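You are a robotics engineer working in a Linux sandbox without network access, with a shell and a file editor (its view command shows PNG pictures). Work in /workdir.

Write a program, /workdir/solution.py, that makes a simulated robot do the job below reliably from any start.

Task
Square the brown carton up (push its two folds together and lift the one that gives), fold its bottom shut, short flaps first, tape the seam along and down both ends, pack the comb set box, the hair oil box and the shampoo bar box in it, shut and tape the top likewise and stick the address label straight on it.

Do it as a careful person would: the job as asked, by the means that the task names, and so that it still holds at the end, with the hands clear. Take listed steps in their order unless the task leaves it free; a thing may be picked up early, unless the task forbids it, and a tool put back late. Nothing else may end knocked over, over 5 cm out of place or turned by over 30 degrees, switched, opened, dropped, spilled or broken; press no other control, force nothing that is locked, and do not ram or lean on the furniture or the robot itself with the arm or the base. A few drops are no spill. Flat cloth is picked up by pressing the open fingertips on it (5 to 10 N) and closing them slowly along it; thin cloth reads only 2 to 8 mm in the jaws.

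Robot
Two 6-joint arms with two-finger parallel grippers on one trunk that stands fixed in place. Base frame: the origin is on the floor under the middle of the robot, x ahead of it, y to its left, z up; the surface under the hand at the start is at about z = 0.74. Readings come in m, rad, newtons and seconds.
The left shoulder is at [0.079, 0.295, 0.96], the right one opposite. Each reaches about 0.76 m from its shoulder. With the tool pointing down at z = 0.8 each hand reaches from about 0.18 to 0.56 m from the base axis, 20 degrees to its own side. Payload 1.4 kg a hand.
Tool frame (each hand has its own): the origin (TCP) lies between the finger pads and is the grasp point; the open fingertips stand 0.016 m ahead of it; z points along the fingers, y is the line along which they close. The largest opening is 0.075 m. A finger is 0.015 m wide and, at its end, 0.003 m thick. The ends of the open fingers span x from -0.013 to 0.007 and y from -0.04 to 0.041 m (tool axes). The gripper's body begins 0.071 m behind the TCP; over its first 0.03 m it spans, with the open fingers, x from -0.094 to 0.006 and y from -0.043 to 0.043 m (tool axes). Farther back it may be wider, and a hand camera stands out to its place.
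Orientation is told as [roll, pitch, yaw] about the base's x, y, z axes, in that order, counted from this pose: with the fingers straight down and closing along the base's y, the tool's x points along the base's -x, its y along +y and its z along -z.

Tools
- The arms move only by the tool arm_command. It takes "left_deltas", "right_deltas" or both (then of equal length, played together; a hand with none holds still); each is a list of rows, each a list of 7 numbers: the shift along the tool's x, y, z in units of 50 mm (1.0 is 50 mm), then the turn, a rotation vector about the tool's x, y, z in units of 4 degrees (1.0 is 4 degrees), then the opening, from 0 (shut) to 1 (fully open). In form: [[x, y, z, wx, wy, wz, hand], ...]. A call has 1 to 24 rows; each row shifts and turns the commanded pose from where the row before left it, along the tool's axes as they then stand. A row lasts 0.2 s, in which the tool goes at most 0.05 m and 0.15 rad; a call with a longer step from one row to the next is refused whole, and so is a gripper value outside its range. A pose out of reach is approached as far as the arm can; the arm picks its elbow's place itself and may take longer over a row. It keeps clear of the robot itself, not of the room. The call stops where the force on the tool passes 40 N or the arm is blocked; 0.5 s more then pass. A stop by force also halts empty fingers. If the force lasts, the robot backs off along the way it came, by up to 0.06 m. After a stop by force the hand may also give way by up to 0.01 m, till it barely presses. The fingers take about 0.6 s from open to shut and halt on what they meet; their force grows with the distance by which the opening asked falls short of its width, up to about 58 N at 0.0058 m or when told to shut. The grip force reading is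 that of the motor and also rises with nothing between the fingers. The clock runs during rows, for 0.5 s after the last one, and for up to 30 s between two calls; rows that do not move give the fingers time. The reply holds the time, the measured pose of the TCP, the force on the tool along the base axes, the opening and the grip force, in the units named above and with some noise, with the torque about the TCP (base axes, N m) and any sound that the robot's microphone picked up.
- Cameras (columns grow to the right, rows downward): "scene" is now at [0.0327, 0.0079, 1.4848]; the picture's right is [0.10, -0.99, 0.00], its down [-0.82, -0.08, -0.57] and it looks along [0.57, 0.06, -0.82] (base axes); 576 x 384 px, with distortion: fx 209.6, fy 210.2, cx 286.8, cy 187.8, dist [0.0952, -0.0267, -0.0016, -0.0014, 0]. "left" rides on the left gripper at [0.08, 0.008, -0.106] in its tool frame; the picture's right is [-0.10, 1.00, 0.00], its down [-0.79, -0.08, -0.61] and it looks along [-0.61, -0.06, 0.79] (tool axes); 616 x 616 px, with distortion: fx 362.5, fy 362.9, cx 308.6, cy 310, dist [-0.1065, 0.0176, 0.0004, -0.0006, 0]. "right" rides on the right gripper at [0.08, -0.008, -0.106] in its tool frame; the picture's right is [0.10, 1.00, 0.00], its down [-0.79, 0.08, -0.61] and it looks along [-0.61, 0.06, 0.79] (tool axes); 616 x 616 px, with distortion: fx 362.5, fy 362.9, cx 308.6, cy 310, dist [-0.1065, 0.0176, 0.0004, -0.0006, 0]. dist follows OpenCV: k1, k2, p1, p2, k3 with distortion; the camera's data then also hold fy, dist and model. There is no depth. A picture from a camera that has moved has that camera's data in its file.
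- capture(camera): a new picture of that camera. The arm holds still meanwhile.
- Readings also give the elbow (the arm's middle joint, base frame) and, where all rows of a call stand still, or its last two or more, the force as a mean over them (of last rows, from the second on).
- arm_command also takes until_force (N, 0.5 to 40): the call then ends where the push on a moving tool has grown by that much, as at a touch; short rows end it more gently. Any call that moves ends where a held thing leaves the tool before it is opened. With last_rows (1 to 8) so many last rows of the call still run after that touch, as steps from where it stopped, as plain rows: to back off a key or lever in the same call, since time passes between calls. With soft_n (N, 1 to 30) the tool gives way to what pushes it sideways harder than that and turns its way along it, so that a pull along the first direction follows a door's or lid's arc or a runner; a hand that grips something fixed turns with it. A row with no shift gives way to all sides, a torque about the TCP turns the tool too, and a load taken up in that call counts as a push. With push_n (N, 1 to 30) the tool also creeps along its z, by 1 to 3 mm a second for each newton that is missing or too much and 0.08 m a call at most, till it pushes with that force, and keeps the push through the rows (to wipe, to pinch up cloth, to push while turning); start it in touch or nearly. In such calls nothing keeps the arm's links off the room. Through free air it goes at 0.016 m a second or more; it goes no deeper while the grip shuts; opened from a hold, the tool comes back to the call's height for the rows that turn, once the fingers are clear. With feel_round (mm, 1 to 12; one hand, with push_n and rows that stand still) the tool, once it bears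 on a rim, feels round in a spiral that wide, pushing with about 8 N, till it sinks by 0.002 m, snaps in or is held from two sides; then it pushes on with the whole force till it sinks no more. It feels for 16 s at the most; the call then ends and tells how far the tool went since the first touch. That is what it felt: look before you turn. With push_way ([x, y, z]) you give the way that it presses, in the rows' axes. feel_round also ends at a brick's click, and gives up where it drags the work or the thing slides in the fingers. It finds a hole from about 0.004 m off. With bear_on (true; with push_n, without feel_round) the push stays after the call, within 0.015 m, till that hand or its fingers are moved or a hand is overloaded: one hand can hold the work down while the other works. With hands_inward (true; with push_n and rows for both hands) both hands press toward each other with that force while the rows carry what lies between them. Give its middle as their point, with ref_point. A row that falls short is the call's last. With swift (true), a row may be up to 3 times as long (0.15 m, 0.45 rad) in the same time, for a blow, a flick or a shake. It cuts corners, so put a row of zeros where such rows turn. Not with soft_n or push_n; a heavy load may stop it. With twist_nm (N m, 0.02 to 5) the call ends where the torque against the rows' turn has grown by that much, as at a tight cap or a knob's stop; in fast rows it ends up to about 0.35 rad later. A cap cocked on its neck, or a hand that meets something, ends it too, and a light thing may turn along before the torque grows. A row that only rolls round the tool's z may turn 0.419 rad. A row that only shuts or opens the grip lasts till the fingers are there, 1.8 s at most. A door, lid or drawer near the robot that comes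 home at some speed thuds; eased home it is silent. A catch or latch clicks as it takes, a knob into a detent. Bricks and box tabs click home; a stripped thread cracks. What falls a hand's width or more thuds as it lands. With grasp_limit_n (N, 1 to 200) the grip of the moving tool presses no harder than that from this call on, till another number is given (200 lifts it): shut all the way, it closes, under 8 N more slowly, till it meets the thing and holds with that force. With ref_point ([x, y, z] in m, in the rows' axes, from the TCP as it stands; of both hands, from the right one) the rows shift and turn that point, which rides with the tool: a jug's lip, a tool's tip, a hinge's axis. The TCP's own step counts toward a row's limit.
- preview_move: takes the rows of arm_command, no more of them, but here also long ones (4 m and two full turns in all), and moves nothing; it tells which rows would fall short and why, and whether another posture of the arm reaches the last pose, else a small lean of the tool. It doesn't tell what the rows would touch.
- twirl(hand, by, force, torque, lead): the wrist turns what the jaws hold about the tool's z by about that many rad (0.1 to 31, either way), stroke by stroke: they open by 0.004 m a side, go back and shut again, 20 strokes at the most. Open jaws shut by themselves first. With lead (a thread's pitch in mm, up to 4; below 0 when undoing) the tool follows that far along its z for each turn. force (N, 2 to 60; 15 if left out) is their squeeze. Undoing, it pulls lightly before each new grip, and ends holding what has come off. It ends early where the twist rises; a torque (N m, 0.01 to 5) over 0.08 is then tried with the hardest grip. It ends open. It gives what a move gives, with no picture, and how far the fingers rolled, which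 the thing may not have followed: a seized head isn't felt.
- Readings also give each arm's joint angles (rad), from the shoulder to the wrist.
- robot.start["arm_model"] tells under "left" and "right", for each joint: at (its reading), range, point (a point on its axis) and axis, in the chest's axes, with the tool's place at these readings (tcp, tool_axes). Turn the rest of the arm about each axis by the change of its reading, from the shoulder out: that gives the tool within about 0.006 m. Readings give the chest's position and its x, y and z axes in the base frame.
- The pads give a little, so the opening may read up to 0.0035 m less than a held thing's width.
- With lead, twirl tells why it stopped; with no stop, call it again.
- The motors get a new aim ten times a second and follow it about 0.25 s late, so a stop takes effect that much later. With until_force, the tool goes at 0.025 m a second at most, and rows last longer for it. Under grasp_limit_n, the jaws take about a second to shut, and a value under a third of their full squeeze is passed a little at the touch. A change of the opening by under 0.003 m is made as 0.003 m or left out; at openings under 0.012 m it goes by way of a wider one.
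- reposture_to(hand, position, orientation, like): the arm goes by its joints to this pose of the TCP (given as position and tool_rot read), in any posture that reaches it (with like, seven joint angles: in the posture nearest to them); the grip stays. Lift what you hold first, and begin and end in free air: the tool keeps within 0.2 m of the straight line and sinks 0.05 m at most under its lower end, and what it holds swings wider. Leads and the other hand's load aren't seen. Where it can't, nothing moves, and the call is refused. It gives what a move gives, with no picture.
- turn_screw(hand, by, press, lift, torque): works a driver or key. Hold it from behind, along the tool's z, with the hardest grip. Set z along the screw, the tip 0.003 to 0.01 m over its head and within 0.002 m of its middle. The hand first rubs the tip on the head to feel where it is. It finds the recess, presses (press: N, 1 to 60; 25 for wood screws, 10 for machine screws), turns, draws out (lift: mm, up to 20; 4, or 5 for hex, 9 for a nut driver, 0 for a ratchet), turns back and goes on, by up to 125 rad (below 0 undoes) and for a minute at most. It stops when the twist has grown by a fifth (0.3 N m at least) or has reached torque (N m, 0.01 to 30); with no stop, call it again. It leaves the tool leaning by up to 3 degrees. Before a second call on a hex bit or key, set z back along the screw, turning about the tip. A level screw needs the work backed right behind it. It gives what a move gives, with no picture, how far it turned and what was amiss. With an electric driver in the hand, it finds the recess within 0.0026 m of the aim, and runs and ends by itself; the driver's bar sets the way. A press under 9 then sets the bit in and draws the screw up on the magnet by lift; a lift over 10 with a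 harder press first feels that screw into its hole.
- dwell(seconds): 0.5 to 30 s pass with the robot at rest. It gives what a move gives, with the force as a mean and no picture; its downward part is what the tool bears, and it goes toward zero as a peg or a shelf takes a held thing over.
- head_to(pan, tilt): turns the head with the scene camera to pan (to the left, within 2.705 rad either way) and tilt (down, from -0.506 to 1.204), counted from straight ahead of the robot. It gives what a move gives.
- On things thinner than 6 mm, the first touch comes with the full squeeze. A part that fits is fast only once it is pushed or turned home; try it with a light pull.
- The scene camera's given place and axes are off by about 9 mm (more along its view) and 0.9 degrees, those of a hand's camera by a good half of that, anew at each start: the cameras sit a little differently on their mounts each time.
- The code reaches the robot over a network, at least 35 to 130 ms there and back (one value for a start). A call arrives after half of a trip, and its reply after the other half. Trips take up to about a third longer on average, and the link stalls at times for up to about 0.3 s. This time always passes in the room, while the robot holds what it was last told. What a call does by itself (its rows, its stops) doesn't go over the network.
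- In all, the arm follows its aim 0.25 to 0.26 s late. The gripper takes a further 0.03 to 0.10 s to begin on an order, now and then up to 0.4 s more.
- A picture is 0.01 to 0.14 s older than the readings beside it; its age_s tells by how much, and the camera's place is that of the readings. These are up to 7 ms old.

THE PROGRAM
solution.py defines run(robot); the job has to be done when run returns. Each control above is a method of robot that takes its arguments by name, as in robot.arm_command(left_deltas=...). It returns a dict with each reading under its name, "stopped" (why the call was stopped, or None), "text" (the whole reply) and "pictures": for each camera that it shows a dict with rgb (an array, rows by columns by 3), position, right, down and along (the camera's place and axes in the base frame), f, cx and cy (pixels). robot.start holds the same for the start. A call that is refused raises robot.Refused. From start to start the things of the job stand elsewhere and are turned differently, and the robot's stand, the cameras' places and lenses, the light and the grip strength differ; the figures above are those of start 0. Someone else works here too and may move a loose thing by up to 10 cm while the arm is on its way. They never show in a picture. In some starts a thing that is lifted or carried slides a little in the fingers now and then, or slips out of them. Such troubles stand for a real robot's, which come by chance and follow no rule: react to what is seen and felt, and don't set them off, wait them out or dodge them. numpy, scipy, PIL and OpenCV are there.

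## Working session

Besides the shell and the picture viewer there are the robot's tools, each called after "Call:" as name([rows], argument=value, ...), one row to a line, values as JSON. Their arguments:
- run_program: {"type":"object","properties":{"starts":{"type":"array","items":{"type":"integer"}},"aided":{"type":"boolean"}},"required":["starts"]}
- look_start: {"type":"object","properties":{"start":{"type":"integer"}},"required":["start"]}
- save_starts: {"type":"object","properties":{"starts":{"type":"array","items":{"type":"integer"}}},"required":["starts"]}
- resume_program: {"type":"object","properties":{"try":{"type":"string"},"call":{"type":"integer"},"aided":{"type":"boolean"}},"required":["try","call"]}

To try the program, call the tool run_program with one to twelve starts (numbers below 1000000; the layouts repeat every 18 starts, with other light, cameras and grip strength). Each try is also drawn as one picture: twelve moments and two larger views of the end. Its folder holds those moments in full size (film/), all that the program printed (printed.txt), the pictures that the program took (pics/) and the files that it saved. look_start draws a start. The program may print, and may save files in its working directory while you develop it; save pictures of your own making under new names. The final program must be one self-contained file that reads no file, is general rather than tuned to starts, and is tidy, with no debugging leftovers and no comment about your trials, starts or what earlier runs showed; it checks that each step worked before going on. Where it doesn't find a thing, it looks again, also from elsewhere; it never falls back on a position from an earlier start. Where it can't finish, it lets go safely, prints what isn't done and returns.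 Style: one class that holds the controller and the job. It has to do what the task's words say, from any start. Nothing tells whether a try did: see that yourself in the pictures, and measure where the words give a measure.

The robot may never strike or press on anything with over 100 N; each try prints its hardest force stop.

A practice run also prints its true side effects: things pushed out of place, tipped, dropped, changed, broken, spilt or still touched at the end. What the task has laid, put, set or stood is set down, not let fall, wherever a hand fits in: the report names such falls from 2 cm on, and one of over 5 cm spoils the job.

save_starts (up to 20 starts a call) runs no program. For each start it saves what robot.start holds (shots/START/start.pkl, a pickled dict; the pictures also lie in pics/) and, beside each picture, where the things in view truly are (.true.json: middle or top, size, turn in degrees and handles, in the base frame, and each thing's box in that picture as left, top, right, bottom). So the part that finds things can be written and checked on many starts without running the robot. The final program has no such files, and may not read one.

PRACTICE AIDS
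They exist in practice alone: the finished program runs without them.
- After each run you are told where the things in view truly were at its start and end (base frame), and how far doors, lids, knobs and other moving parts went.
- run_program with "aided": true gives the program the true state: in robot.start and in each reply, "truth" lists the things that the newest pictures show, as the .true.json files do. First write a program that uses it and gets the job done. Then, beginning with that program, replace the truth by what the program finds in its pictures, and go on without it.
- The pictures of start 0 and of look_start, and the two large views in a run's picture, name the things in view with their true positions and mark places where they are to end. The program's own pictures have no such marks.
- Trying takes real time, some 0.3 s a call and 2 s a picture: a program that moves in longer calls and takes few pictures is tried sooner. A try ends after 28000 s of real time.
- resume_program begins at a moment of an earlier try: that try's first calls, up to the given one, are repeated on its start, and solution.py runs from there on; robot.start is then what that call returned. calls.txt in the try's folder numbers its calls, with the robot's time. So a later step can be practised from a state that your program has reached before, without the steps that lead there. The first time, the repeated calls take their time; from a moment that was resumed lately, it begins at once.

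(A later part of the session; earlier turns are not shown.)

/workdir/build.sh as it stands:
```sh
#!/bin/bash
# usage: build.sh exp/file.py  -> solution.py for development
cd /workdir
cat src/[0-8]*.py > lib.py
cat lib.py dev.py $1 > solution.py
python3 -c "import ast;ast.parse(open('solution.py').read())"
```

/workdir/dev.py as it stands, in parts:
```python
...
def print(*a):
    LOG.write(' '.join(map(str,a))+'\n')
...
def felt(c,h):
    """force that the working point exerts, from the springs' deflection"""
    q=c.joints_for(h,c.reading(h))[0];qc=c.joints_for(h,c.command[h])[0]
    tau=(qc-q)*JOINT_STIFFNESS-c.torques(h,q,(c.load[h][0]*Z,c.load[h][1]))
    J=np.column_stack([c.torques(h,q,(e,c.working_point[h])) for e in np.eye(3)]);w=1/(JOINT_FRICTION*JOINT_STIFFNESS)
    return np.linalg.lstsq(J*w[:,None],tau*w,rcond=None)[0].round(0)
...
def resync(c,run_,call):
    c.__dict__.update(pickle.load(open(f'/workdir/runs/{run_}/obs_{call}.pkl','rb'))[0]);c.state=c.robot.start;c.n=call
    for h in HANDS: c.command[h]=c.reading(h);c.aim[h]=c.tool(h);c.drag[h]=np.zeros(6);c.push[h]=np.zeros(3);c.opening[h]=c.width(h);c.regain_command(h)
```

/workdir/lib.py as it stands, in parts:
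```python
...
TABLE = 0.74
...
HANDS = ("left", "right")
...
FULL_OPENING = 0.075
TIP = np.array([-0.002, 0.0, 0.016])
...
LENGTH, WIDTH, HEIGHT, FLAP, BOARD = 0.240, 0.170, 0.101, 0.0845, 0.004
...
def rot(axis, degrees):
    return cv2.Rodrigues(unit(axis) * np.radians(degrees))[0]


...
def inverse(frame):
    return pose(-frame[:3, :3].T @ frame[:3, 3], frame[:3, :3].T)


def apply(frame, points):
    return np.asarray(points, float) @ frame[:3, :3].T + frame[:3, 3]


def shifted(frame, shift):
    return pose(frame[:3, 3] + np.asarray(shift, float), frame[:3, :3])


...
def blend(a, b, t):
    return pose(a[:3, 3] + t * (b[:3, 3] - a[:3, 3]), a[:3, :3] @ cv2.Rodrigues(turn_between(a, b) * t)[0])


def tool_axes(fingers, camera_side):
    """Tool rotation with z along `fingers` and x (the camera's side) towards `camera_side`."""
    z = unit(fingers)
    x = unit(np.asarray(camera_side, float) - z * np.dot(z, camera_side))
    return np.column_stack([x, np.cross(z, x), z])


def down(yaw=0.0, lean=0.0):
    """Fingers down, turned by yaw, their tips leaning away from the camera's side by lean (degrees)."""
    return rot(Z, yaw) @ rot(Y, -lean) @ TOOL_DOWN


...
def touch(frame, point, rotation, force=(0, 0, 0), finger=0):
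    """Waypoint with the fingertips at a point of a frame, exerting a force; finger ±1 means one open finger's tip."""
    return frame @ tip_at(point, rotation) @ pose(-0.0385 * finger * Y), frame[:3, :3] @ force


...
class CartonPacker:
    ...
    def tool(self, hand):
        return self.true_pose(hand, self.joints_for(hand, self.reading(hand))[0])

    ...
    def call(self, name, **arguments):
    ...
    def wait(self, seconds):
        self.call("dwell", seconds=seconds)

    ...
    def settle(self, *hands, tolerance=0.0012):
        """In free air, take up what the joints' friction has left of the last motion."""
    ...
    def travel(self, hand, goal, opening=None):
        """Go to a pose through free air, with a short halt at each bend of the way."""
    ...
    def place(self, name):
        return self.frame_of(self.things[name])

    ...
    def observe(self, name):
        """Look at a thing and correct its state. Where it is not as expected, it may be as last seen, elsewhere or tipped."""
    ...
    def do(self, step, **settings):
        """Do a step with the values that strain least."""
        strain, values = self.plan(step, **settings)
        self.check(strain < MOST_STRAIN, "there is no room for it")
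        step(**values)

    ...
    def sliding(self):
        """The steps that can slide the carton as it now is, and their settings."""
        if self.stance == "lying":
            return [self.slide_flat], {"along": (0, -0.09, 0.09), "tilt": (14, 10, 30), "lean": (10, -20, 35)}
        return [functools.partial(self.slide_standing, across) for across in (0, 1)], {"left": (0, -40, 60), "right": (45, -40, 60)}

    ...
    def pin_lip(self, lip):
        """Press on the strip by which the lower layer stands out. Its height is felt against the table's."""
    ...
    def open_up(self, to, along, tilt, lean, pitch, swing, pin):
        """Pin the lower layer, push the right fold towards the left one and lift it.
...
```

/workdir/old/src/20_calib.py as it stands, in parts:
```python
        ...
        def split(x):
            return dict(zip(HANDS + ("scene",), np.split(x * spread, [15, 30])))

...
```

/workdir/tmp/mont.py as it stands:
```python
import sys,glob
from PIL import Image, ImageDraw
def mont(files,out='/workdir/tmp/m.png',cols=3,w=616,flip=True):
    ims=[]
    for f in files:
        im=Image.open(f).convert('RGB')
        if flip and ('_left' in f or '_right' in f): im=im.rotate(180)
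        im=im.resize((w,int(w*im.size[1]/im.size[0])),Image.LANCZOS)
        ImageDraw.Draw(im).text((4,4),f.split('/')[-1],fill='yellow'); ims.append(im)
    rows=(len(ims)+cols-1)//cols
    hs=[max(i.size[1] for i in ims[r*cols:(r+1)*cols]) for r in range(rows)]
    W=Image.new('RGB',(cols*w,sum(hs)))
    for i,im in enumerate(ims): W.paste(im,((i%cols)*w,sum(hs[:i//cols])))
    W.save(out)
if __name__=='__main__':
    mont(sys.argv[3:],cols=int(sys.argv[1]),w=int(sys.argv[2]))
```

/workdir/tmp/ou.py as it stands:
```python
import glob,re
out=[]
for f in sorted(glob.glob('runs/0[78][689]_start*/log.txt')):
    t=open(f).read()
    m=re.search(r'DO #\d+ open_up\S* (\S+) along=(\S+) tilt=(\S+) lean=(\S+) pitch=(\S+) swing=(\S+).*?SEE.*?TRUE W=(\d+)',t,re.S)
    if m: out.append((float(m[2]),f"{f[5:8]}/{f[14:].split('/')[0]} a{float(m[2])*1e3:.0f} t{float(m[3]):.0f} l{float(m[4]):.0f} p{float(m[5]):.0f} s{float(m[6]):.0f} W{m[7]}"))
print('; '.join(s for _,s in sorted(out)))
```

```bash
cd /workdir; cat dev.py; cat src/30_survey.py; ls runs/089_start112 runs/089_start125 runs/089_start122 | head -40
```

```text
# ---- development wrapper: logging, marks
import pickle, time, os, sys, traceback
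np.set_printoptions(precision=3, suppress=True, linewidth=220, legacy='1.25')
LOG=open('log.txt','w',buffering=1)
def print(*a):
    LOG.write(' '.join(map(str,a))+'\n')
def nm(f): return getattr(f,'__name__',None) or f.func.__name__+str(tuple(round(a,3) if isinstance(a,float) else getattr(a,'__name__','then') if callable(a) else a for a in f.args))
def caller(skip=('judge','move','travel','both','sweep','stand','play','call','wait','grip','settle','dwell','follow','send')):
    f=sys._getframe(2)
    while f.f_code.co_name in skip: f=f.f_back
    return f'{f.f_code.co_name}+{f.f_lineno-f.f_code.co_firstlineno}'
TRUE={'carton':'brown carton','label':'address label','gun':'red tape gun'}
class Dev(CartonPacker):
    where={}
    def __init__(s, robot):
        s.n=0; s.pic=0; s.truth={}; s.cpu=time.process_time(); s.stage=0
        if 'RESUME' in globals():
            s.robot=robot; s.state=robot.start
            s.restore(RESUME); s.pic=0
        else: super().__init__(robot)
    def call(s,name,**k):
        if s.rehearsing: return s.state
        r=super().call(name,**k); s.n+=1
        if name=='reposture_to': print(f'   #{s.n} REGAIN',k['hand'])
        if name=='capture': s.pic+=1
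        if r['stopped'] or 'out of reach' in r['text']: print(f'   #{s.n} STOP',caller(),str(r['stopped'])[:150],[l[:170] for l in r['text'].split('\n') if 'out of reach' in l],{h:(np.linalg.norm(s.command[h][:3,3]-s.reading(h)[:3,3]).round(3)) for h in HANDS})
        for l in r['text'].split('\n'):
            if l.startswith('heard'): print(f'     ~#{s.n}',caller(),l[:90])
        if r.get('truth'): s.truth.update({x['name']:{**x,'call':s.n} for x in r['truth']})
        return r
    def play(s,rows):
        super().play(rows)
        w=caller()
        if not w.startswith(('withdraw','survey')): print(f'       .#{s.n}',w,*[f"{h[0]} miss {(s.miss(h)*1e3).round(0)} F {felt(s,h)} w {s.width(h)*1e3:.0f}" for h in rows])
    def strain(s,w,m,c):
        if s.tolerated==np.inf and max(0,1-m/c)**2>s.strains.get(w,0): s.where[w]=caller()
        super().strain(w,m,c)
    def top(c): return ' '.join(f"{'-'.join(k) if isinstance(k,tuple) else k}={v:.1f}@{c.where.get(k)}" for k,v in sorted(c.strains.items(),key=lambda t:-t[1]) if v>.15)
    def do(s,step,**k):
        st,v=s.plan(step,**k)
        print(f" DO #{s.n} {nm(step)} {st:.2f}",*[f'{a}={b:.3g}' for a,b in v.items()],s.top())
        s.check(st<MOST_STRAIN,'there is no room for it');step(**v)
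    def told(s,name):
        t=s.truth.get(TRUE.get(name,name));x=s.things[name]
        out=f'{x[:2]} {x[5]:.1f} '+(str(x[6:].round(0)) if name=='carton' else '')
        if not t or t['call']<s.n-3: return out+' (no truth)'
        c=np.array(t['centre'][:2]);yaw=t['yaw']+(0 if name=='gun' else 90)
        if name=='carton':
            T=s.truth;W=[v['now'] if 'back' not in n else 180-v['now'] for n,v in T.items() if n.endswith('wall') and v['call']>=s.n-3]
            if s.stance!='lying': c=min((c+k*(rot(Z,yaw)@X)[:2]*.085 for k in(1,-1)),key=lambda p:np.linalg.norm(p-x[:2]))
            out+=f" TRUE W={W[0] if W else -1:.0f} "+' '.join(sorted(f"{''.join(w[0] for w in n.split()[2:4])}={v['now']:.0f}" for n,v in T.items() if n.endswith('flap') and abs(v['now'])>.5))
        return out+f" off {((x[:2]-c)*1e3).round(0)} {wrapped(x[5]-yaw,180):.1f} tilt {t['tilt']}"+(f" z {t['centre'][2]} mine {x[2:5]} {x[6:]}" if name!='carton' and (t['tilt']>5 or x[3]) else '')
    def locate(s,name,views):
        s.q=super().locate(name,views);s.qs.append(round(s.q,2));s.dviews=views;return s.q
    def dump(s,name):
        pickle.dump(({k:getattr(s,k) for k in('things','fixtures','errors','table_corner','stance','table_colour','held','colours')},s.before,[{k:v for k,v in w.items() if k not in('rgb','valid','clear')} for w in s.dviews],s.pic),open(f'obs_{s.n}.pkl','wb'))
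    def observe(s,name):
        if s.rehearsing: return super().observe(name)
        s.qs=[];s.before=s.things[name]
        try: super().observe(name)
        finally:
            print(f'  SEE #{s.n} p{s.pic} {name} q',s.qs,s.told(name))
            if s.qs: s.dump(name)
    def glance(s,name):
        if s.rehearsing: return
        s.qs=[];s.before=s.things[name]
        try: super().glance(name)
        finally: print(f'    glance #{s.n} p{s.pic} {name} q',s.qs,s.told(name));s.dump(name)
    def tape_contrast(s):
        r=super().tape_contrast();print(f'  TAPE #{s.n} p{s.pic}',' '.join('.' if np.isinf(x) else f'{x*100:.0f}' for x in np.concatenate(r)));return r
    def packed_share(s,name):
        r=super().packed_share(name);print(f'  PACKED #{s.n}',name,round(r,2));return r
    def mark(s,name):
        d={k:v for k,v in s.__dict__.items() if k not in('robot','cpu','dviews') and not callable(v)}; d['state']={k:v for k,v in s.state.items() if k!='pictures'}
        pickle.dump(d,open(f'mark_{name}.pkl','wb')); print(f'=== MARK {name} at call {s.n} t={s.state["time_s"]:.0f} cpu={time.process_time()-s.cpu:.0f}')
    def restore(s,what):
        run_,name=what.split()
        s.__dict__.update(pickle.load(open(f'/workdir/runs/{run_}/mark_{name}.pkl','rb')))
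        for k in BOXES:
            if k in s.things and len(s.things[k])==6: s.things[k]=np.r_[s.things[k],BOXES[k]];s.last_seen[k]=s.stance,s.things[k]
    drops=[]
    def send(s,deltas,sent=None):
        if s.rehearsing or not s.drops or not sent: return super().send(deltas,sent)
        stage,name,k=s.drops[0];h='right' if name=='gun' else 'left'
        s.carry=getattr(s,'carry',0)+(h in sent) if s.held[h]==name and s.stage>=stage else 0
        if s.carry<k: return super().send(deltas,sent)
        n=max(1,int(len(sent[h])*(.3+.7*((s.n*.618)%1))));super().send({a:r[:n] for a,r in deltas.items()})
        for a in sent: s.opening[a],s.push[a],s.command[a]=sent[a][n-1];s.aim[a]=s.tool(a)
        s.drops=s.drops[1:];print(f'  DROP #{s.n}',name,caller(),n,len(sent[h]),s.aim[h][:3,3])
        super().send({h+'_deltas':[[0]*6+[.9]]});s.wait(2);super().send({h+'_deltas':[[0]*7]});s.opening[h]=0;s.carry=0;s.state={**s.state,'stopped':'dropped'}
        raise Failed('let fall on purpose')
def felt(c,h):
    """force that the working point exerts, from the springs' deflection"""
    q=c.joints_for(h,c.reading(h))[0];qc=c.joints_for(h,c.command[h])[0]
    tau=(qc-q)*JOINT_STIFFNESS-c.torques(h,q,(c.load[h][0]*Z,c.load[h][1]))
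    J=np.column_stack([c.torques(h,q,(e,c.working_point[h])) for e in np.eye(3)]);w=1/(JOINT_FRICTION*JOINT_STIFFNESS)
    return np.linalg.lstsq(J*w[:,None],tau*w,rcond=None)[0].round(0)
def torque(c,h):
    q=c.joints_for(h,c.reading(h))[0];qc=c.joints_for(h,c.command[h])[0];f,P,A=c.links(h,q)
    return ' T '+str(np.linalg.solve(np.hstack([np.cross(A,f[:3,3]-P),A]),(qc-q)*JOINT_STIFFNESS)[3:].round(2))
def job(c,last=99):
    if 'RESUME' not in globals():
        c.survey();print(list(c.fixtures));c.mark(0)
    for i,(what,st) in enumerate(c.stages()):
        if c.stage<=i<last: st();c.stage=i+1;c.mark(i+1)
def run(robot):
    try: experiment(Dev(robot))
    except Failed as e: print('FAILED',e)
    except Exception: print('CRASH',traceback.format_exc())
def resync(c,run_,call):
    c.__dict__.update(pickle.load(open(f'/workdir/runs/{run_}/obs_{call}.pkl','rb'))[0]);c.state=c.robot.start;c.n=call
    for h in HANDS: c.command[h]=c.reading(h);c.aim[h]=c.tool(h);c.drag[h]=np.zeros(6);c.push[h]=np.zeros(3);c.opening[h]=c.width(h);c.regain_command(h)

    # ------------------------------------------------------------------ the room

    def survey(self):
        """Look at the table from all sides, calibrate the robot on those views and find everything."""
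        views = []
        for angles in (REST,) + SURVEY + (REST,):
            self.move(**{h: [(f, FULL_OPENING) for f in self.by_joints(h, self.motor_angles(h, self.aim[h]), np.radians(angles))]
                         for h in HANDS}, speed=1.25)
            views += self.looks(*(CAMERAS if angles in (REST, SURVEY[1], SURVEY[4], SURVEY[8]) else HANDS))
        self.balance(views)
        self.calibrate(views)
        self.things["carton"] = np.r_[0, 0, TABLE, 0, 0, 0, 2, np.zeros(4)]
        self.search("carton", views, range(-88, 90, 4))
        for name, height in [("gun", 0), ("label", 0.075)] + [(n, size[2] / 2) for n, size in BOXES.items()]:
            self.things[name] = np.r_[0, 0, TABLE + height, 0, 0, 0, BOXES.get(name, ())]
            self.search(name, views, self.things["carton"][5] + np.arange(-90, 270 if name == "gun" else 90, 5))
            self.rough_fit(name, views[::3])
        spreads = {n: np.pad(ON_TABLE, (0, len(state) - 6)) for n, state in self.things.items()}
        self.fit(spreads, views, (8, 4))
        self.note_feeder()
        seen = self.fit(spreads, views, (6, 4, 3), cameras=True)
        self.note_feeder()
        self.map_room(views)
        self.last_seen = {name: (self.stance, state) for name, state in self.things.items()}
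        for name, (agreement, _) in seen.items():
            if agreement < 0.55:
                self.observe(name)
        self.note_feeder()

    def note_feeder(self):
        self.fixtures["feeder"] = self.place("label") @ pose(FEEDER[0]), FEEDER[1]

    def map_room(self, views):
        """Find the table's corner by the side wall, and the things that have to be left alone."""
        cells, heading = self.grid(*MAP, TABLE), self.things["carton"][5]
        frames, sizes = self.surroundings()
        taken = distances(cells.reshape(-1, 3), frames, sizes + (0, 0, 0.15)).min(1).reshape(cells.shape[:2]) < 0.015
        table = np.where(taken, 1, self.top_view(views, ("table",), TABLE)).astype(np.float32)
        table[(cells[..., 0] < 0.17) & (np.abs(cells[..., 1]) < 0.44)] = -0.5
        near, bins, best = np.linalg.norm(cells[..., :2], axis=2) < 0.8, np.arange(-1, 1, CELL), (-np.inf,)
        for yaw in np.arange(-25, 26) + np.round(heading):
            local = cells[near] @ rot(Z, yaw)
            sums = np.histogram2d(-local[:, 0], local[:, 1], bins, weights=table[near] - 0.1)[0].cumsum(0).cumsum(1)
            i, j = np.unravel_index(sums.argmax(), sums.shape)
            best = max(best, (sums[i, j], yaw, -bins[i + 1], bins[j + 1]))
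        self.table_corner = on_table(0, 0, best[1]) @ pose((*best[2:], 0))
        self.fixtures["table"] = self.table_corner @ pose((1, -1, -0.1)), (2.02, 2, 0.2)
        self.fixtures["wall"] = self.table_corner @ pose((0, 0.1, 0)), (4, 0.2, 2)

        width, length, lean = LEAFLET
        x, y, _ = np.moveaxis(self.grid(*[(-0.26, 0.261)] * 2, 0), 2, 0)
        sheet = (x > 0) & (x < 0.07) & (np.abs(y) < width / 2)
        template = 2.0 * sheet - ((x > -0.04) & (x < 0.07) & (np.abs(y) < width / 2 + 0.03))
        taken |= np.any(apply(inverse(self.table_corner), cells)[..., :2] * (1, -1) < (0.15, 0), axis=2)
        evidence = np.where(taken, 0, self.top_view(views, ("white",), TABLE) - table + 0.5).astype(np.float32) / 2
        score, *foot = self.best_match(evidence, template, best[1] + np.arange(-30, 31, 2))
        if score > 0.2:
            self.fixtures["leaflet"] = on_table(*foot) @ pose(rotation=rot(Y, lean)) @ pose((0.04, 0, length / 2)), (0.09, width + 0.02, length)

        cloth = (self.top_view(views, ("yellow",), TABLE + 0.015) > 0).astype(np.uint8)
        for contour in cv2.findContours(cloth, cv2.RETR_EXTERNAL, cv2.CHAIN_APPROX_NONE)[0]:
            if cv2.contourArea(contour) * CELL ** 2 > 0.004:
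                centre, size, yaw = cv2.minAreaRect(cells[contour[:, 0, 1], contour[:, 0, 0], :2].astype(np.float32))
                self.fixtures[f"cloth {len(self.fixtures)}"] = on_table(*centre, yaw), (*size, 0.07)
runs/089_start112:
calls.txt
film
film.png
log.txt
mark_0.pkl
mark_1.pkl
obs_105.pkl
obs_110.pkl
obs_122.pkl
obs_128.pkl
obs_142.pkl
obs_152.pkl
obs_163.pkl
obs_173.pkl
obs_183.pkl
obs_67.pkl
obs_72.pkl
obs_99.pkl
pics
printed.txt
solution.py

runs/089_start122:
calls.txt
film
film.png
log.txt
mark_0.pkl
mark_1.pkl
mark_10.pkl
mark_2.pkl
mark_3.pkl
mark_4.pkl
mark_5.pkl
mark_6.pkl
mark_7.pkl
mark_8.pkl
mark_9.pkl
obs_1002.pkl
```

```bash
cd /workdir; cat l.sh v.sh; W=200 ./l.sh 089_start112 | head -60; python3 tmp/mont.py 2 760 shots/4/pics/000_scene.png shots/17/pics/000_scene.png
```

```text
#!/bin/bash
# l.sh run [from to]: log without / with per-move detail
f=/workdir/runs/$1/log.txt
if [ -z "$2" ]; then grep -v '^       \.' $f | cut -c1-${W:-200}; else awk -v a=$2 -v b=$3 'match($0,/#[0-9]+/){n=substr($0,RSTART+1,RLENGTH-1)+0} n>=a&&n<=b' $f | sed 's/^ *//' | cut -c1-${W:-200}; fi
#!/bin/bash
# v.sh cols width items...  ; item = pic number (14), fN = film moment, 'hands' = all hand pics, 'scenes'; RUN=dir to choose the run
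d=${RUN:-$(ls -d /workdir/runs/* | tail -1)}; c=$1; w=$2; shift 2; rm -f /workdir/tmp/m.png; fs=()
for i in "$@"; do
 case $i in
  f*) fs+=($d/film/$(printf %02d ${i#f})_*.png);;
  p*) fs+=($(ls $d/pics/*.png | grep -v /000_ | sort -t/ -k1,1V | sort -V | sed -n "${i#p}p"));;
  hands) fs+=($(ls $d/pics/*_left.png $d/pics/*_right.png 2>/dev/null| grep -v /000_));;
  scenes) fs+=($(ls $d/pics/*_scene.png | grep -v /000_));;
  *) fs+=($(ls $d/pics/$(printf %03d $i)_*.png));;
 esac
done
python3 /workdir/tmp/mont.py $c $w "${fs[@]}"
['feeder', 'table', 'wall', 'leaflet', 'cloth 4']
=== MARK 0 at call 61 t=57 cpu=36
  SEE #67 p36 gun q [0.93] [0.744 0.018] 50.1  (no truth)
 DO #67 moved('move_gun', 0, 'then') 0.92 to_x=0.636 to_y=-0.0849 to_yaw=-35.9 tilt=1.84 lean=55 lift_tilt=-24.6 right-tilt=0.5@take_gun+3 right-table=0.2@lay+18 gun-table=0.2@lay+17
    glance #72 p39 gun q [0.94] [0.746 0.018] 50.8  off [-3. -2.] 0.8 tilt 0
  SEE #99 p42 gun q [0.93] [ 0.628 -0.08 ] -36.0  (no truth)
=== MARK 1 at call 99 t=138 cpu=43
  SEE #105 p45 carton q [0.96] [0.443 0.288] 56.7 [2. 0. 0. 0. 0.] TRUE W=2  off [-2. -0.] -0.3 tilt 0
 DO #105 turn_flat 0.00 turn=18.3 
    glance #110 p48 carton q [0.9] [0.443 0.288] 56.7 [2. 0. 0. 0. 0.] TRUE W=2  off [-2. -0.] -0.3 tilt 0
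  SEE #122 p51 carton q [0.93] [0.488 0.275] 38.1 [2. 0. 0. 0. 0.] TRUE W=2  off [-3. -2.] 0.1 tilt 0
 DO #122 slide_flat 3.27 along=-0.0871 tilt=10.6 lean=32 x=0.474 y=0.226 yaw=16.1 right-gun=2.7@slide_flat+18 carton-gun=0.5@slide_flat+10
    glance #128 p54 carton q [0.89] [0.488 0.275] 38.1 [2. 0. 0. 0. 0.] TRUE W=2  off [-3. -2.] 0.1 tilt 0
  SEE #142 p57 carton q [0.93] [0.479 0.228] 15.5 [2. 0. 0. 0. 0.] TRUE W=2  off [-3. -1.] 0.5 tilt 0
 DO #142 open_up(133,) 89.68 along=-0.09 tilt=25.1 lean=27 pitch=44 swing=0 pin=-0.021 right-reach=87.9@open_up+43 arms=1.8@open_up+33
Trouble in trying to square the carton up: there is no room for it.
  SEE #152 p60 carton q [0.91] [0.478 0.228] 15.4 [2. 0. 0. 0. 0.] TRUE W=2  off [-4. -1.] 0.4 tilt 0
 DO #152 open_up(133,) 85.57 along=-0.09 tilt=25.1 lean=27 pitch=44 swing=0 pin=-0.021 right-reach=83.8@open_up+43 arms=1.8@open_up+33
Trouble in trying to square the carton up: there is no room for it.
   #155 STOP back_off+13 None ['left hand out of reach, approached as far as the arm can: row 3 (row 3: joint 4 at its end (1 is at the shoulder); short by 0.004 m and 0.0 rad)'] {'left': 0.006, 'righ
   #159 REGAIN left
  SEE #163 p63 carton q [0.9] [0.479 0.228] 15.5 [2. 0. 0. 0. 0.] TRUE W=2  off [-3. -1.] 0.5 tilt 0
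 DO #163 open_up(133,) 86.49 along=-0.09 tilt=25.1 lean=27 pitch=44 swing=0 pin=-0.021 right-reach=84.7@open_up+43 arms=1.8@open_up+33
Trouble in trying to square the carton up: there is no room for it.
  SEE #173 p66 carton q [0.93] [0.479 0.228] 15.4 [2. 0. 0. 0. 0.] TRUE W=2  off [-3. -1.] 0.4 tilt 0
 DO #173 open_up(133,) 87.00 along=-0.09 tilt=25.1 lean=27 pitch=44 swing=0 pin=-0.021 right-reach=85.2@open_up+43 arms=1.8@open_up+33
Trouble in trying to square the carton up: there is no room for it.
  SEE #183 p69 carton q [0.91] [0.479 0.228] 15.4 [2. 0. 0. 0. 0.] TRUE W=2  off [-3. -1.] 0.4 tilt 0
FAILED could not square the carton up
```

View /workdir/tmp/m.png

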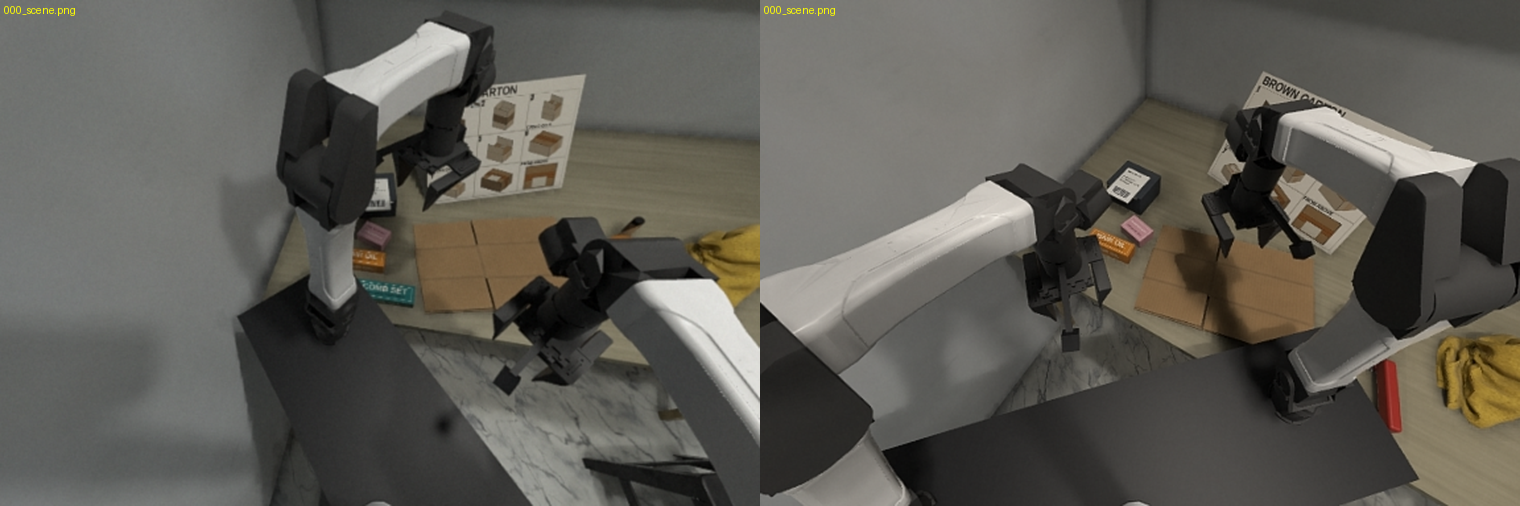

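```bash
cd /workdir; cut -c1-200 runs/093*/log.txt | tail -32; python3 tmp/ou.py 2>&1 | cut -c1-150 | tail -60; grep -h "MARK 1 \|DO.*open_up" runs/089_start1{18,15,16,11,20,10,21,22}/log.txt | cut -c1-150
```

```text
  SEE #106 p3 carton q [0.98] [ 0.386 -0.261] -32.1 [2. 0. 0. 0. 0.] TRUE W=2  off [-2.  2.] -0.1 tilt 0
 DO #106 open_up(133,) 1.58 along=-0.0325 tilt=30 lean=0 pitch=60.8 swing=35 pin=0.00603 carton-shampoo bar box=0.8@open_up+41 right-body=0.4@open_up+31 carton-feeder=0.2@open_up+41
   #107 STOP open_up+24 None ["left hand out of reach, approached as far as the arm can: row 17 (row 17: the arm would meet the robot's body; short by 0.005 m and 0.0 rad)"] {'left': 0.006, 'right': 0
       .#108 open_up+24 l miss [ 2. -1. -3.] F [-0. -0. -0.] w 0
       .#109 open_up+25 r miss [-2.  2. -2.] F [ 0.  1. -1.] w 75
    glance #113 p6 carton q [0.89] [ 0.386 -0.261] -32.1 [2. 0. 0. 0. 0.] TRUE W=2  off [-2.  2.] -0.1 tilt 0
       .#114 open_up+27 l miss [ 3. -2.  2.] F [ 0. -1. -1.] w 0 r miss [-3.  1.  0.] F [ 1.  1. -2.] w 75
       .#119 press+1 l miss [ 1. -1.  7.] F [  1.  -5. -13.] w 0
       .#120 pin_lip+9 l miss [ 2. -1. -4.] F [-3.  6.  7.] w 0
       .#125 pin_lip+11 l miss [ 0. -3. -0.] F [-1.  1.  1.] w 0
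       .#126 press+1 l miss [ 1. -1.  1.] F [ 0. -1. -9.] w 0
       .#127 open_up+30 r miss [-3. -7.  2.] F [ 2.  3. -4.] w 75
bw [   3. -172.   12.] 178 fb [-82.   2.   2.] -0 lw [13. 33.  9.] 2 | tip [-129.    6.   15.] [ -31. -292.    7.] [ 0.101  3.604 -4.   ]
       .#130 open_up+31 r miss [ -3. -11.  -4.] F [ 2.  3. -1.] w 75
bw [   6. -170.   16.] 176 fb [-81.   3.   2.] -0 lw [14. 35. 11.] 4 | tip [-129.    6.   15.] [ -28. -288.   11.] [ 0.101  3.604 -1.   ]
       .#133 open_up+31 r miss [ -1. -13.  -5.] F [1. 2. 1.] w 75
bw [   8. -168.   34.] 170 fb [-80.   3.   2.] -0 lw [14. 37. 20.] 10 | tip [-128.    6.   15.] [ -26. -286.   30.] [-0.215  2.226  1.   ]
       .#136 open_up+31 r miss [ -0. -17.  -6.] F [1. 3. 2.] w 75
bw [   7. -159.   70.] 164 fb [-78.   5.   7.] 1 lw [11. 43. 46.] 16 | tip [-126.    6.   15.] [ -23. -277.   62.] [-0.746  3.073  2.   ]
       .#139 open_up+31 r miss [ -2. -20.  -7.] F [2. 4. 1.] w 75
bw [   3. -156.   82.] 164 fb [-78.   6.  11.] 1 lw [ 7. 47. 59.] 16 | tip [-125.    7.   15.] [ -22. -275.   71.] [-0.431  4.451  1.   ]
       .#142 open_up+31 r miss [ -1. -24. -10.] F [2. 4. 4.] w 75
bw [   3. -153.   91.] 164 fb [-76.   7.  14.] 0 lw [ 4. 49. 69.] 16 | tip [-125.    7.   15.] [ -18. -272.   77.] [-0.431  4.451  4.   ]
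       .#145 open_up+31 r miss [  2. -10.  -2.] F [1. 2. 1.] w 75
bw [  24. -139.   22.] 175 fb [-77.  28.  16.] 0 ft [110.  36.  24.] 0 lw [14. 65. 36.] 5 | tip [-127.    8.   12.] [ -25. -251.   92.] [-0.215  2.226  1.   ]
       .#148 open_up+31 r miss [ 0. -1.  1.] F [ 0.  1. -0.] w 75
bw [  24. -139.   20.] 175 fb [-78.  28.  19.] 0 ft [110.  36.  23.] 0 lw [15. 66. 36.] 5 | tip [-127.    8.   12.] [ -31. -238.  104.] [-0.531  0.847  0.   ]
089/112 a-90 t25 l27 p44 s0 W2; 089/109 a-47 t20 l21 p52 s5 W40; 076/18 a-42 t25 l28 p48 s10 W90; 076/20 a-42 t25 l28 p48 s10 W90; 076/24 a-42 t25 l28
=== MARK 1 at call 93 t=118 cpu=44
 DO #119 open_up(133,) 0.95 along=-0.00197 tilt=25.3 lean=26.2 pitch=61 swing=4.63 pin=-0.00961 left-body=0.8@press+1
=== MARK 1 at call 97 t=121 cpu=43
 DO #123 open_up(133,) 0.11 along=-0.0307 tilt=25.2 lean=25.9 pitch=53.1 swing=5.32 pin=-0.021 
=== MARK 1 at call 96 t=124 cpu=45
 DO #122 open_up(133,) 0.09 along=-0.000301 tilt=23.9 lean=25.2 pitch=60.4 swing=7.15 pin=-0.021 
=== MARK 1 at call 95 t=119 cpu=41
 DO #101 open_up(133,) 0.00 along=-0.0308 tilt=25.8 lean=23.4 pitch=46.1 swing=9.52 pin=-0.0195 
=== MARK 1 at call 95 t=124 cpu=42
 DO #101 open_up(133,) 0.32 along=-0.026 tilt=25.2 lean=26.2 pitch=48.6 swing=11.2 pin=-0.0193 carton-comb set box=0.3@open_up+40
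=== MARK 1 at call 97 t=127 cpu=42
 DO #122 open_up(133,) 0.00 along=-0.042 tilt=25 lean=28 pitch=48 swing=10 pin=-0.02 
=== MARK 1 at call 96 t=127 cpu=46
 DO #122 open_up(133,) 3.52 along=0.0444 tilt=24.6 lean=26.5 pitch=61 swing=34.2 pin=0.0248 carton-feeder=1.5@open_up+40 carton-label=1.0@open_up+40 l
=== MARK 1 at call 97 t=123 cpu=41
 DO #103 open_up(133,) 0.16 along=-0.0275 tilt=24.7 lean=22.1 pitch=48 swing=9.61 pin=-0.0193 carton-hair oil box=0.2@open_up+40
```

```bash
cd /workdir; for s in 118 115 116 111 120 110 121 122; do echo $s $(grep -h "MARK 1 " runs/089_start$s/log.txt | cut -c1-30) $(grep -h "DO.*open_up" runs/089_start$s/log.txt | cut -c1-100); done; W=150 ./l.sh 089_start121 122 160; W=150 ./l.sh 089_start125 106 135
```

```text
118 === MARK 1 at call 93 t=118 cp DO #119 open_up(133,) 0.95 along=-0.00197 tilt=25.3 lean=26.2 pitch=61 swing=4.63 pin=-0.00961 left
115 === MARK 1 at call 97 t=121 cp DO #123 open_up(133,) 0.11 along=-0.0307 tilt=25.2 lean=25.9 pitch=53.1 swing=5.32 pin=-0.021
116 === MARK 1 at call 96 t=124 cp DO #122 open_up(133,) 0.09 along=-0.000301 tilt=23.9 lean=25.2 pitch=60.4 swing=7.15 pin=-0.021
111 === MARK 1 at call 95 t=119 cp DO #101 open_up(133,) 0.00 along=-0.0308 tilt=25.8 lean=23.4 pitch=46.1 swing=9.52 pin=-0.0195
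120 === MARK 1 at call 95 t=124 cp DO #101 open_up(133,) 0.32 along=-0.026 tilt=25.2 lean=26.2 pitch=48.6 swing=11.2 pin=-0.0193 carto
110 === MARK 1 at call 97 t=127 cp DO #122 open_up(133,) 0.00 along=-0.042 tilt=25 lean=28 pitch=48 swing=10 pin=-0.02
121 === MARK 1 at call 96 t=127 cp DO #122 open_up(133,) 3.52 along=0.0444 tilt=24.6 lean=26.5 pitch=61 swing=34.2 pin=0.0248 carton-f
122 === MARK 1 at call 97 t=123 cp DO #103 open_up(133,) 0.16 along=-0.0275 tilt=24.7 lean=22.1 pitch=48 swing=9.61 pin=-0.0193 carton
SEE #122 p51 carton q [0.96] [ 0.406 -0.044] -23.3 [2. 0. 0. 0. 0.] TRUE W=2  off [-4.  2.] -0.3 tilt 0
DO #122 open_up(133,) 3.52 along=0.0444 tilt=24.6 lean=26.5 pitch=61 swing=34.2 pin=0.0248 carton-feeder=1.5@open_up+40 carton-label=1.0@open_up+40 le
#123 STOP open_up+23 None ["left hand out of reach, approached as far as the arm can: row 21 (row 21: the arm would meet the robot's body; short by 0.
.#124 open_up+23 l miss [-3.  3. -4.] F [-0. -0. -0.] w 0
.#125 open_up+24 r miss [-1. -1. -1.] F [ 1.  0. -1.] w 75
glance #129 p54 carton q [0.87] [ 0.406 -0.044] -23.3 [2. 0. 0. 0. 0.] TRUE W=2  off [-4.  2.] -0.3 tilt 0
.#130 open_up+26 l miss [-3.  4. -4.] F [ 0. -1. -1.] w 0 r miss [-0. -1. -2.] F [-1. -1.  2.] w 75
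.#135 press+1 l miss [-5.  1.  1.] F [  4.  -5. -16.] w 0
.#136 pin_lip+9 l miss [-1. -1. -3.] F [-3.  5.  7.] w 0
.#141 pin_lip+11 l miss [-2.  0. -2.] F [-1.  1. -0.] w 0
.#142 press+1 l miss [-4. -1.  3.] F [  4.  -5. -16.] w 0
.#143 open_up+29 r miss [ -7. -11.  -1.] F [ 12.   6. -17.] w 75
.#144 open_up+30 r miss [-1. -7. -2.] F [ 1.  2. -2.] w 75
.#145 open_up+32 r miss [1. 0. 3.] F [ 0.  0. -5.] w 75
.#146 open_up+33 l miss [-3.  3. -4.] F [-2.  4.  5.] w 0
.#147 open_up+38 r miss [  1. -14.   6.] F [ 2.  3. -5.] w 75
.#149 open_up+43 r miss [-0. -0. -0.] F [-1. -0.  3.] w 75
#152 REGAIN left
SEE #156 p57 carton q [0.83] [ 0.411 -0.072] -17.4 [93.  0.  0.  0.  0.] TRUE W=94 ft=1 rt=-1 off [-5.  0.] 0.6 tilt 0
=== MARK 2 at call 156 t=292 cpu=282
DO #156 stand_up 0.00 x=0.416 y=-0.068 yaw=11.5 swing=30 
.#158 stand_up+11 r miss [-0. -2. -1.] F [ 1.  0. -1.] w 75
SEE #106 p45 carton q [0.97] [ 0.387 -0.261] -32.1 [2. 0. 0. 0. 0.] TRUE W=2  off [-1.  2.] -0.1 tilt 0
DO #106 open_up(133,) 1.31 along=0.0225 tilt=20.4 lean=5 pitch=60.3 swing=34.5 pin=0.00964 carton-shampoo bar box=0.8@open_up+40 carton-feeder=0.2@ope
.#107 open_up+23 l miss [ 0. -1.  2.] F [ 1. -3. -4.] w 0
.#108 open_up+24 r miss [-2.  1. -1.] F [ 0.  0. -1.] w 75
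glance #112 p48 carton q [0.85] [ 0.387 -0.261] -32.1 [2. 0. 0. 0. 0.] TRUE W=2  off [-1.  2.] -0.1 tilt 0
.#113 open_up+26 l miss [ 1. -1.  4.] F [ 1. -3. -4.] w 0 r miss [-1.  1. -1.] F [ 0.  0. -1.] w 75
.#118 press+1 l miss [1. 0. 7.] F [  2.  -6. -15.] w 0
.#119 pin_lip+9 l miss [-0.  1. -3.] F [-1.  3.  4.] w 0
.#124 pin_lip+11 l miss [-1.  1. -0.] F [ 0. -1. -1.] w 0
.#125 press+1 l miss [-0.  1. 10.] F [  3.  -7. -16.] w 0
.#126 open_up+29 r miss [-5. -9.  1.] F [ 2.  2. -3.] w 75
.#127 open_up+30 r miss [ 1.  0. -0.] F [ 0.  0. -1.] w 75
.#128 open_up+32 r miss [-2. -3. -5.] F [-0.  0. -2.] w 75
.#129 open_up+33 l miss [-1.  3. -3.] F [-1.  2.  2.] w 0
.#130 open_up+38 r miss [ 1. -0.  1.] F [ 0.  0. -2.] w 75
.#132 open_up+43 r miss [-0.  0.  0.] F [-0. -1.  4.] w 75
```

```bash
cd /workdir; cat > exp/x.py <<'EOF'
RESUME='089_start121 1'
def experiment(c):
    mv=c.move
    def show():
        C=inverse(c.place('carton'));T={}
        for cam in('scene',):
            c.call('capture',camera=cam)
        print(*[f"{''.join(w[0] for w in n.split()[2:4])} {(apply(C,v['centre'])*1e3).round(0)} {v.get('now',0):.0f}" for n,v in sorted(c.truth.items()) if v['call']>=c.n and n.split()[2:4] in(['front','bottom'],['front','top'],['back','wall'],['left','wall'])],'| tip',*[(apply(C,apply(c.tool(h),TIP+(0,-.0385*(h=='right'),0)))*1e3).round(0) for h in HANDS],C[:3,:3]@felt(c,'right'))
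    def move(left=None,right=None,speed=1.0):
        if not c.rehearsing and isinstance(right,list) and len(right)==8 and speed==.4:
            show()
            for w in right[:3]: mv(right=w,speed=speed);show()
            for t in(.2,.4,.6,.8): mv(right=blend(right[2][0],right[3][0],t),speed=speed);show()
            raise SystemError
        return mv(left,right,speed)
    c.move=move
    c.observe('carton')
    c.do(functools.partial(c.slide_flat,0.406,-0.044,-23.3),**c.sliding()[1]);c.observe('carton')
    with contextlib.suppress(SystemError): c.open_up(133,0.0444,24.6,26.5,61,34.2,0.0248)
EOF
./build.sh exp/x.py; W=150 ./l.sh 089_start121 96 122 | grep -v '^\.'
```

```text
SEE #96 p42 gun q [0.94] [ 0.374 -0.457] 39.4  off [-8. -1.] -0.6 tilt 0
=== MARK 1 at call 96 t=127 cpu=46
SEE #102 p45 carton q [0.97] [ 0.3   -0.058] -1.3 [2. 0. 0. 0. 0.] TRUE W=2  off [-5.  1.] -0.3 tilt 0
DO #102 slide_flat 0.44 along=0.0551 tilt=10 lean=29.5 x=0.41 y=-0.047 yaw=-24 carton-hair oil box=0.2@slide_flat+10
glance #108 p48 carton q [0.98] [ 0.3   -0.058] -1.3 [2. 0. 0. 0. 0.] TRUE W=2  off [-5.  1.] -0.3 tilt 0
SEE #122 p51 carton q [0.96] [ 0.406 -0.044] -23.3 [2. 0. 0. 0. 0.] TRUE W=2  off [-4.  2.] -0.3 tilt 0
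DO #122 open_up(133,) 3.52 along=0.0444 tilt=24.6 lean=26.5 pitch=61 swing=34.2 pin=0.0248 carton-feeder=1.5@open_up+40 carton-label=1.0@open_up+40 le
```

```bash
cd /workdir; python3 - <<'EOF'
s=open('exp/x.py').read()
s=s.replace("""    c.observe('carton')
    c.do(functools.partial(c.slide_flat,0.406,-0.044,-23.3),**c.sliding()[1]);c.observe('carton')
""","""    resync(c,'089_start121',122);c.observe('carton')
""")
open('exp/x.py','w').write(s)
EOF
./build.sh exp/x.py
```

```text
(no output)
```

Call:
resume_program(try="089_start121", call=122, aided=true)

```text
start 121: the program ran to its end; ended at 231 s after 40 calls; force stops 0; side effects: post carton right is still touched; post carton front bottom is still touched; picture: runs/094_start121/film.png
truly, at the start (base frame, m): brown carton middle [0.305, -0.059, 0.742], turned -91.0 degrees; comb set box middle [0.201, 0.193, 0.753], turned -96.0 degrees; brown carton inside top [0.26, -0.058, 0.828], turned -91.0 degrees; hair oil box middle [0.281, 0.167, 0.76], turned -84.0 degrees; shampoo bar box middle [0.355, 0.201, 0.756], turned -85.0 degrees; address label middle [0.46, 0.175, 0.815], turned -67.0 degrees; brown carton left wall middle [0.306, -0.024, 0.749], turned to 2.0 degrees (shut 90.0, open 0.0); brown carton left bottom flap middle [0.216, -0.022, 0.749], turned to 0.0 degrees (shut 90.0, open 0.0); brown carton front bottom flap middle [0.211, -0.057, 0.742], turned to 0.0 degrees (shut 90.0, open 0.0); brown carton left top flap middle [0.395, -0.026, 0.749], turned to 0.0 degrees (shut 90.0, open 0.0); label feeder middle [0.484, 0.185, 0.777], turned -67.0 degrees; brown carton front top flap middle [0.399, -0.061, 0.742], turned to 0.0 degrees (shut 90.0, open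 0.0); brown carton back wall middle [0.301, -0.229, 0.752], turned to 178.0 degrees (shut 90.0, open 0.0); brown carton back bottom flap middle [0.207, -0.227, 0.752], turned to 0.0 degrees (shut 90.0, open 0.0); brown carton back top flap middle [0.395, -0.231, 0.752], turned to 0.0 degrees (shut 90.0, open 0.0); red tape gun middle [0.331, -0.431, 0.769], turned -1.0 degrees
truly, at the end (base frame, m): brown carton middle [0.42, -0.047, 0.743], turned -113.0 degrees; comb set box middle [0.201, 0.193, 0.753], turned -96.0 degrees; brown carton inside top [0.377, -0.03, 0.829], turned -113.0 degrees; hair oil box middle [0.282, 0.17, 0.76], turned -82.0 degrees; shampoo bar box middle [0.355, 0.201, 0.756], turned -85.0 degrees; address label middle [0.46, 0.175, 0.815], turned -67.0 degrees; brown carton front bottom flap middle [0.333, -0.011, 0.742], turned to 1.0 degrees (shut 90.0, open 0.0); brown carton left bottom flap middle [0.357, 0.038, 0.797], turned to 0.2 degrees (shut 90.0, open 0.0); brown carton right wall middle [0.346, -0.22, 0.796], turned to 38.3 degrees (shut 90.0, open 0.0); brown carton back wall middle [0.366, -0.17, 0.852], turned to 141.7 degrees (shut 90.0, open 0.0); brown carton right top flap middle [0.429, -0.255, 0.797], turned to -0.0 degrees (shut 90.0, open 0.0); brown carton back top flap middle [0.453, -0.206, 0.853], turned to 0.0 degrees (shut 90.0, open 0.0); brown carton right bottom flap middle [0.263, -0.186, 0.794], turned to 0.2 degrees (shut 90.0, open 0.0); brown carton left wall middle [0.44, 0.003, 0.799], turned to 38.3 degrees (shut 90.0, open 0.0); brown carton back bottom flap middle [0.28, -0.133, 0.85], turned to 0.0 degrees (shut 90.0, open 0.0); red tape gun middle [0.382, -0.456, 0.769], turned 40.0 degrees
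truly, parts that move: brown carton left wall turns from 90 (shut) to 0 (open) degrees: 2 at the start, 2 to 38.3 on the way, 38.3 at the end; brown carton left bottom flap turns from 90 (shut) to 0 (open) degrees: 0 at the start, 0 to 0.2 on the way, 0.2 at the end; brown carton front bottom flap turns from 90 (shut) to 0 (open) degrees: 0 at the start, 0 to 1.1 on the way, 1 at the end; brown carton left top flap turns from 90 (shut) to 0 (open) degrees: 0 at the start, 0 to 0 on the way, 0 at the end; brown carton front top flap turns from 90 (shut) to 0 (open) degrees: 0 at the start, 0 to 0 on the way, 0 at the end; brown carton back wall turns from 90 (shut) to 0 (open) degrees: 178 at the start, 141.7 to 178 on the way, 141.7 at the end; brown carton back bottom flap turns from 90 (shut) to 0 (open) degrees: 0 at the start, 0 to 0 on the way, 0 at the end; brown carton back top flap turns from 90 (shut) to 0 (open) degrees: 0 at the start, 0 to 0 on the way, 0 at the end
```

```bash
cd /workdir; cut -c1-170 runs/094*/log.txt | grep -v 'open_up+3[1-9]\|pin_lip'
```

```text
  SEE #128 p3 carton q [0.96] [ 0.406 -0.045] -23.4 [2. 0. 0. 0. 0.] TRUE W=2  off [-4.  1.] -0.4 tilt 0
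   #129 STOP open_up+24 None ["left hand out of reach, approached as far as the arm can: row 21 (row 21: the arm would meet the robot's body; short by 0.005 m and 0.017 r
       .#130 open_up+24 l miss [-3.  4. -5.] F [-0. -0.  0.] w 0
       .#131 open_up+25 r miss [-1.  1.  0.] F [ 2. -0. -2.] w 75
    glance #135 p6 carton q [0.84] [ 0.406 -0.045] -23.4 [2. 0. 0. 0. 0.] TRUE W=2  off [-4.  1.] -0.4 tilt 0
       .#136 open_up+27 l miss [-3.  4. -4.] F [-0.  0.  0.] w 0 r miss [ 1.  0. -0.] F [ 1. -0. -1.] w 75
       .#141 press+1 l miss [-5.  1.  1.] F [  4.  -5. -15.] w 0
       .#146 press+1 l miss [-3. -1.  1.] F [  3.  -4. -13.] w 0
       .#147 open_up+30 r miss [ -5. -10.  -0.] F [ 10.   5. -15.] w 75
bw [   7. -172.   12.] 178 fb [-84.   0.   2.] -0 ft [104.  -3.   2.] 0 lw [11. 34.  9.] 2 | tip [-133.   23.    9.] [  43. -296.    5.] [  7.194   8.559 -15.   ]
bw [  12. -168.   18.] 176 fb [-82.   1.   2.] 0 lw [13. 37. 12.] 4 | tip [-132.   22.    9.] [  51. -289.   14.] [-0.273  3.15   0.   ]
bw [  13. -166.   37.] 170 fb [-81.   2.   2.] 0 lw [12. 38. 22.] 10 | tip [-132.   23.    9.] [  52. -287.   33.] [-1.191  2.754  0.   ]
bw [  12. -158.   70.] 160 fb [-80.   2.   4.] 1 lw [11. 43. 41.] 20 | tip [-131.   22.    9.] [  52. -278.   67.] [-1.588  3.671  1.   ]
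bw [  14. -150.   81.] 154 fb [-80.   2.   2.] 1 lw [13. 47. 44.] 26 | tip [-131.   22.    9.] [  54. -271.   78.] [-0.67   4.068 -1.   ]
bw [  14. -145.   91.] 150 fb [-80.   2.   2.] 1 lw [13. 50. 48.] 30 | tip [-131.   22.    9.] [  54. -266.   87.] [-0.67   4.068 -1.   ]
bw [  13. -139.  101.] 146 fb [-80.   2.   2.] 1 lw [12. 54. 54.] 34 | tip [-131.   22.    9.] [  53. -260.   96.] [-0.67   4.068 -2.   ]
bw [  13. -131.  112.] 142 fb [-80.   2.   2.] 1 lw [13. 57. 59.] 38 | tip [-131.   22.    9.] [  52. -251.  104.] [-0.273  3.15  -1.   ]
```

```bash
cd /workdir; cat > exp/x.py <<'EOF'
RESUME='089_start125 1'
def experiment(c):
    def show(tag=''):
        C=inverse(c.place('carton'));c.call('capture',camera='scene')
        print(tag,*[f"{''.join(w[0] for w in n.split()[2:4])} {(apply(C,v['centre'])*1e3).round(0)} {v.get('now',0):.0f}" for n,v in sorted(c.truth.items()) if v['call']>=c.n and n.split()[2:4] in(['front','bottom'],['front','top'],['back','wall'],['left','wall'])],'| tip',*[(apply(C,apply(c.tool(h),TIP+(0,-.0385*(h=='right'),0)))*1e3).round(0) for h in HANDS],C[:3,:3]@felt(c,'right'),C[:3,:3]@felt(c,'left'))
    c.observe('carton')
    carton=c.place('carton');along,tilt,lean,pitch,swing,pin=-.0325,30,0,60.8,35,0.0
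    def lip(x, z, force=0.0):
        return touch(carton, (x, pin, z), tool_axes(rot(Y, pitch) @ rot(Z, -swing) @ X, Y), -force * Z)
    def fold(angle, gap=0.0, up=0.0):
        point = (along, -LENGTH / 2 - gap, up) + rot(X, -angle) @ (-0.157 * Y)
        return touch(carton, point, rot(X, tilt) @ down(0, lean), finger=-1)
    c.travel("left", lip(-0.147, 0.04)[0], 0.0)
    c.travel("right", fold(0, 0.023, 0.07)[0], FULL_OPENING)
    c.move(lip(-0.144, 0.012), fold(0, 0.023, 0.02))
    c.settle(*HANDS)
    c.move(left=lip(-.144,.005,8),speed=.25);table=apply(c.tool('left'),TIP)[2]-TABLE;print('table',table)
    c.pin_lip(lip)
    c.move(right=[fold(0, 0.022, 0.004), fold(0, 0.007, 0.004)], speed=0.25);show('in')
    c.move(right=[fold(5),fold(12),fold(17)],speed=.4);show('17')
    c.wait(10);show('held')
    c.move(right=[fold(8),fold(3,.007),fold(0,.022,.006)],speed=.4);show('down')
    h=table+.0075
    c.move(left=[shifted(c.aim["left"], 0.004 * Z), (lip(-.131, h)[0], 0 * Z)], speed=0.5);c.settle('left',tolerance=.0008);show('free')
    c.move(left=lip(-.116,h),speed=.25);show('deep')
    c.move(left=lip(-.116,table+.002,10),speed=.25);show('press')
    c.move(right=[fold(3, 0.022, 0.002), fold(3, 0.007, 0.002)], speed=0.25)
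    for a in (12,20,25,30,35,45):
        c.move(right=fold(a),speed=.4);show(a)
EOF
./build.sh exp/x.py
```

```text
(no output)
```

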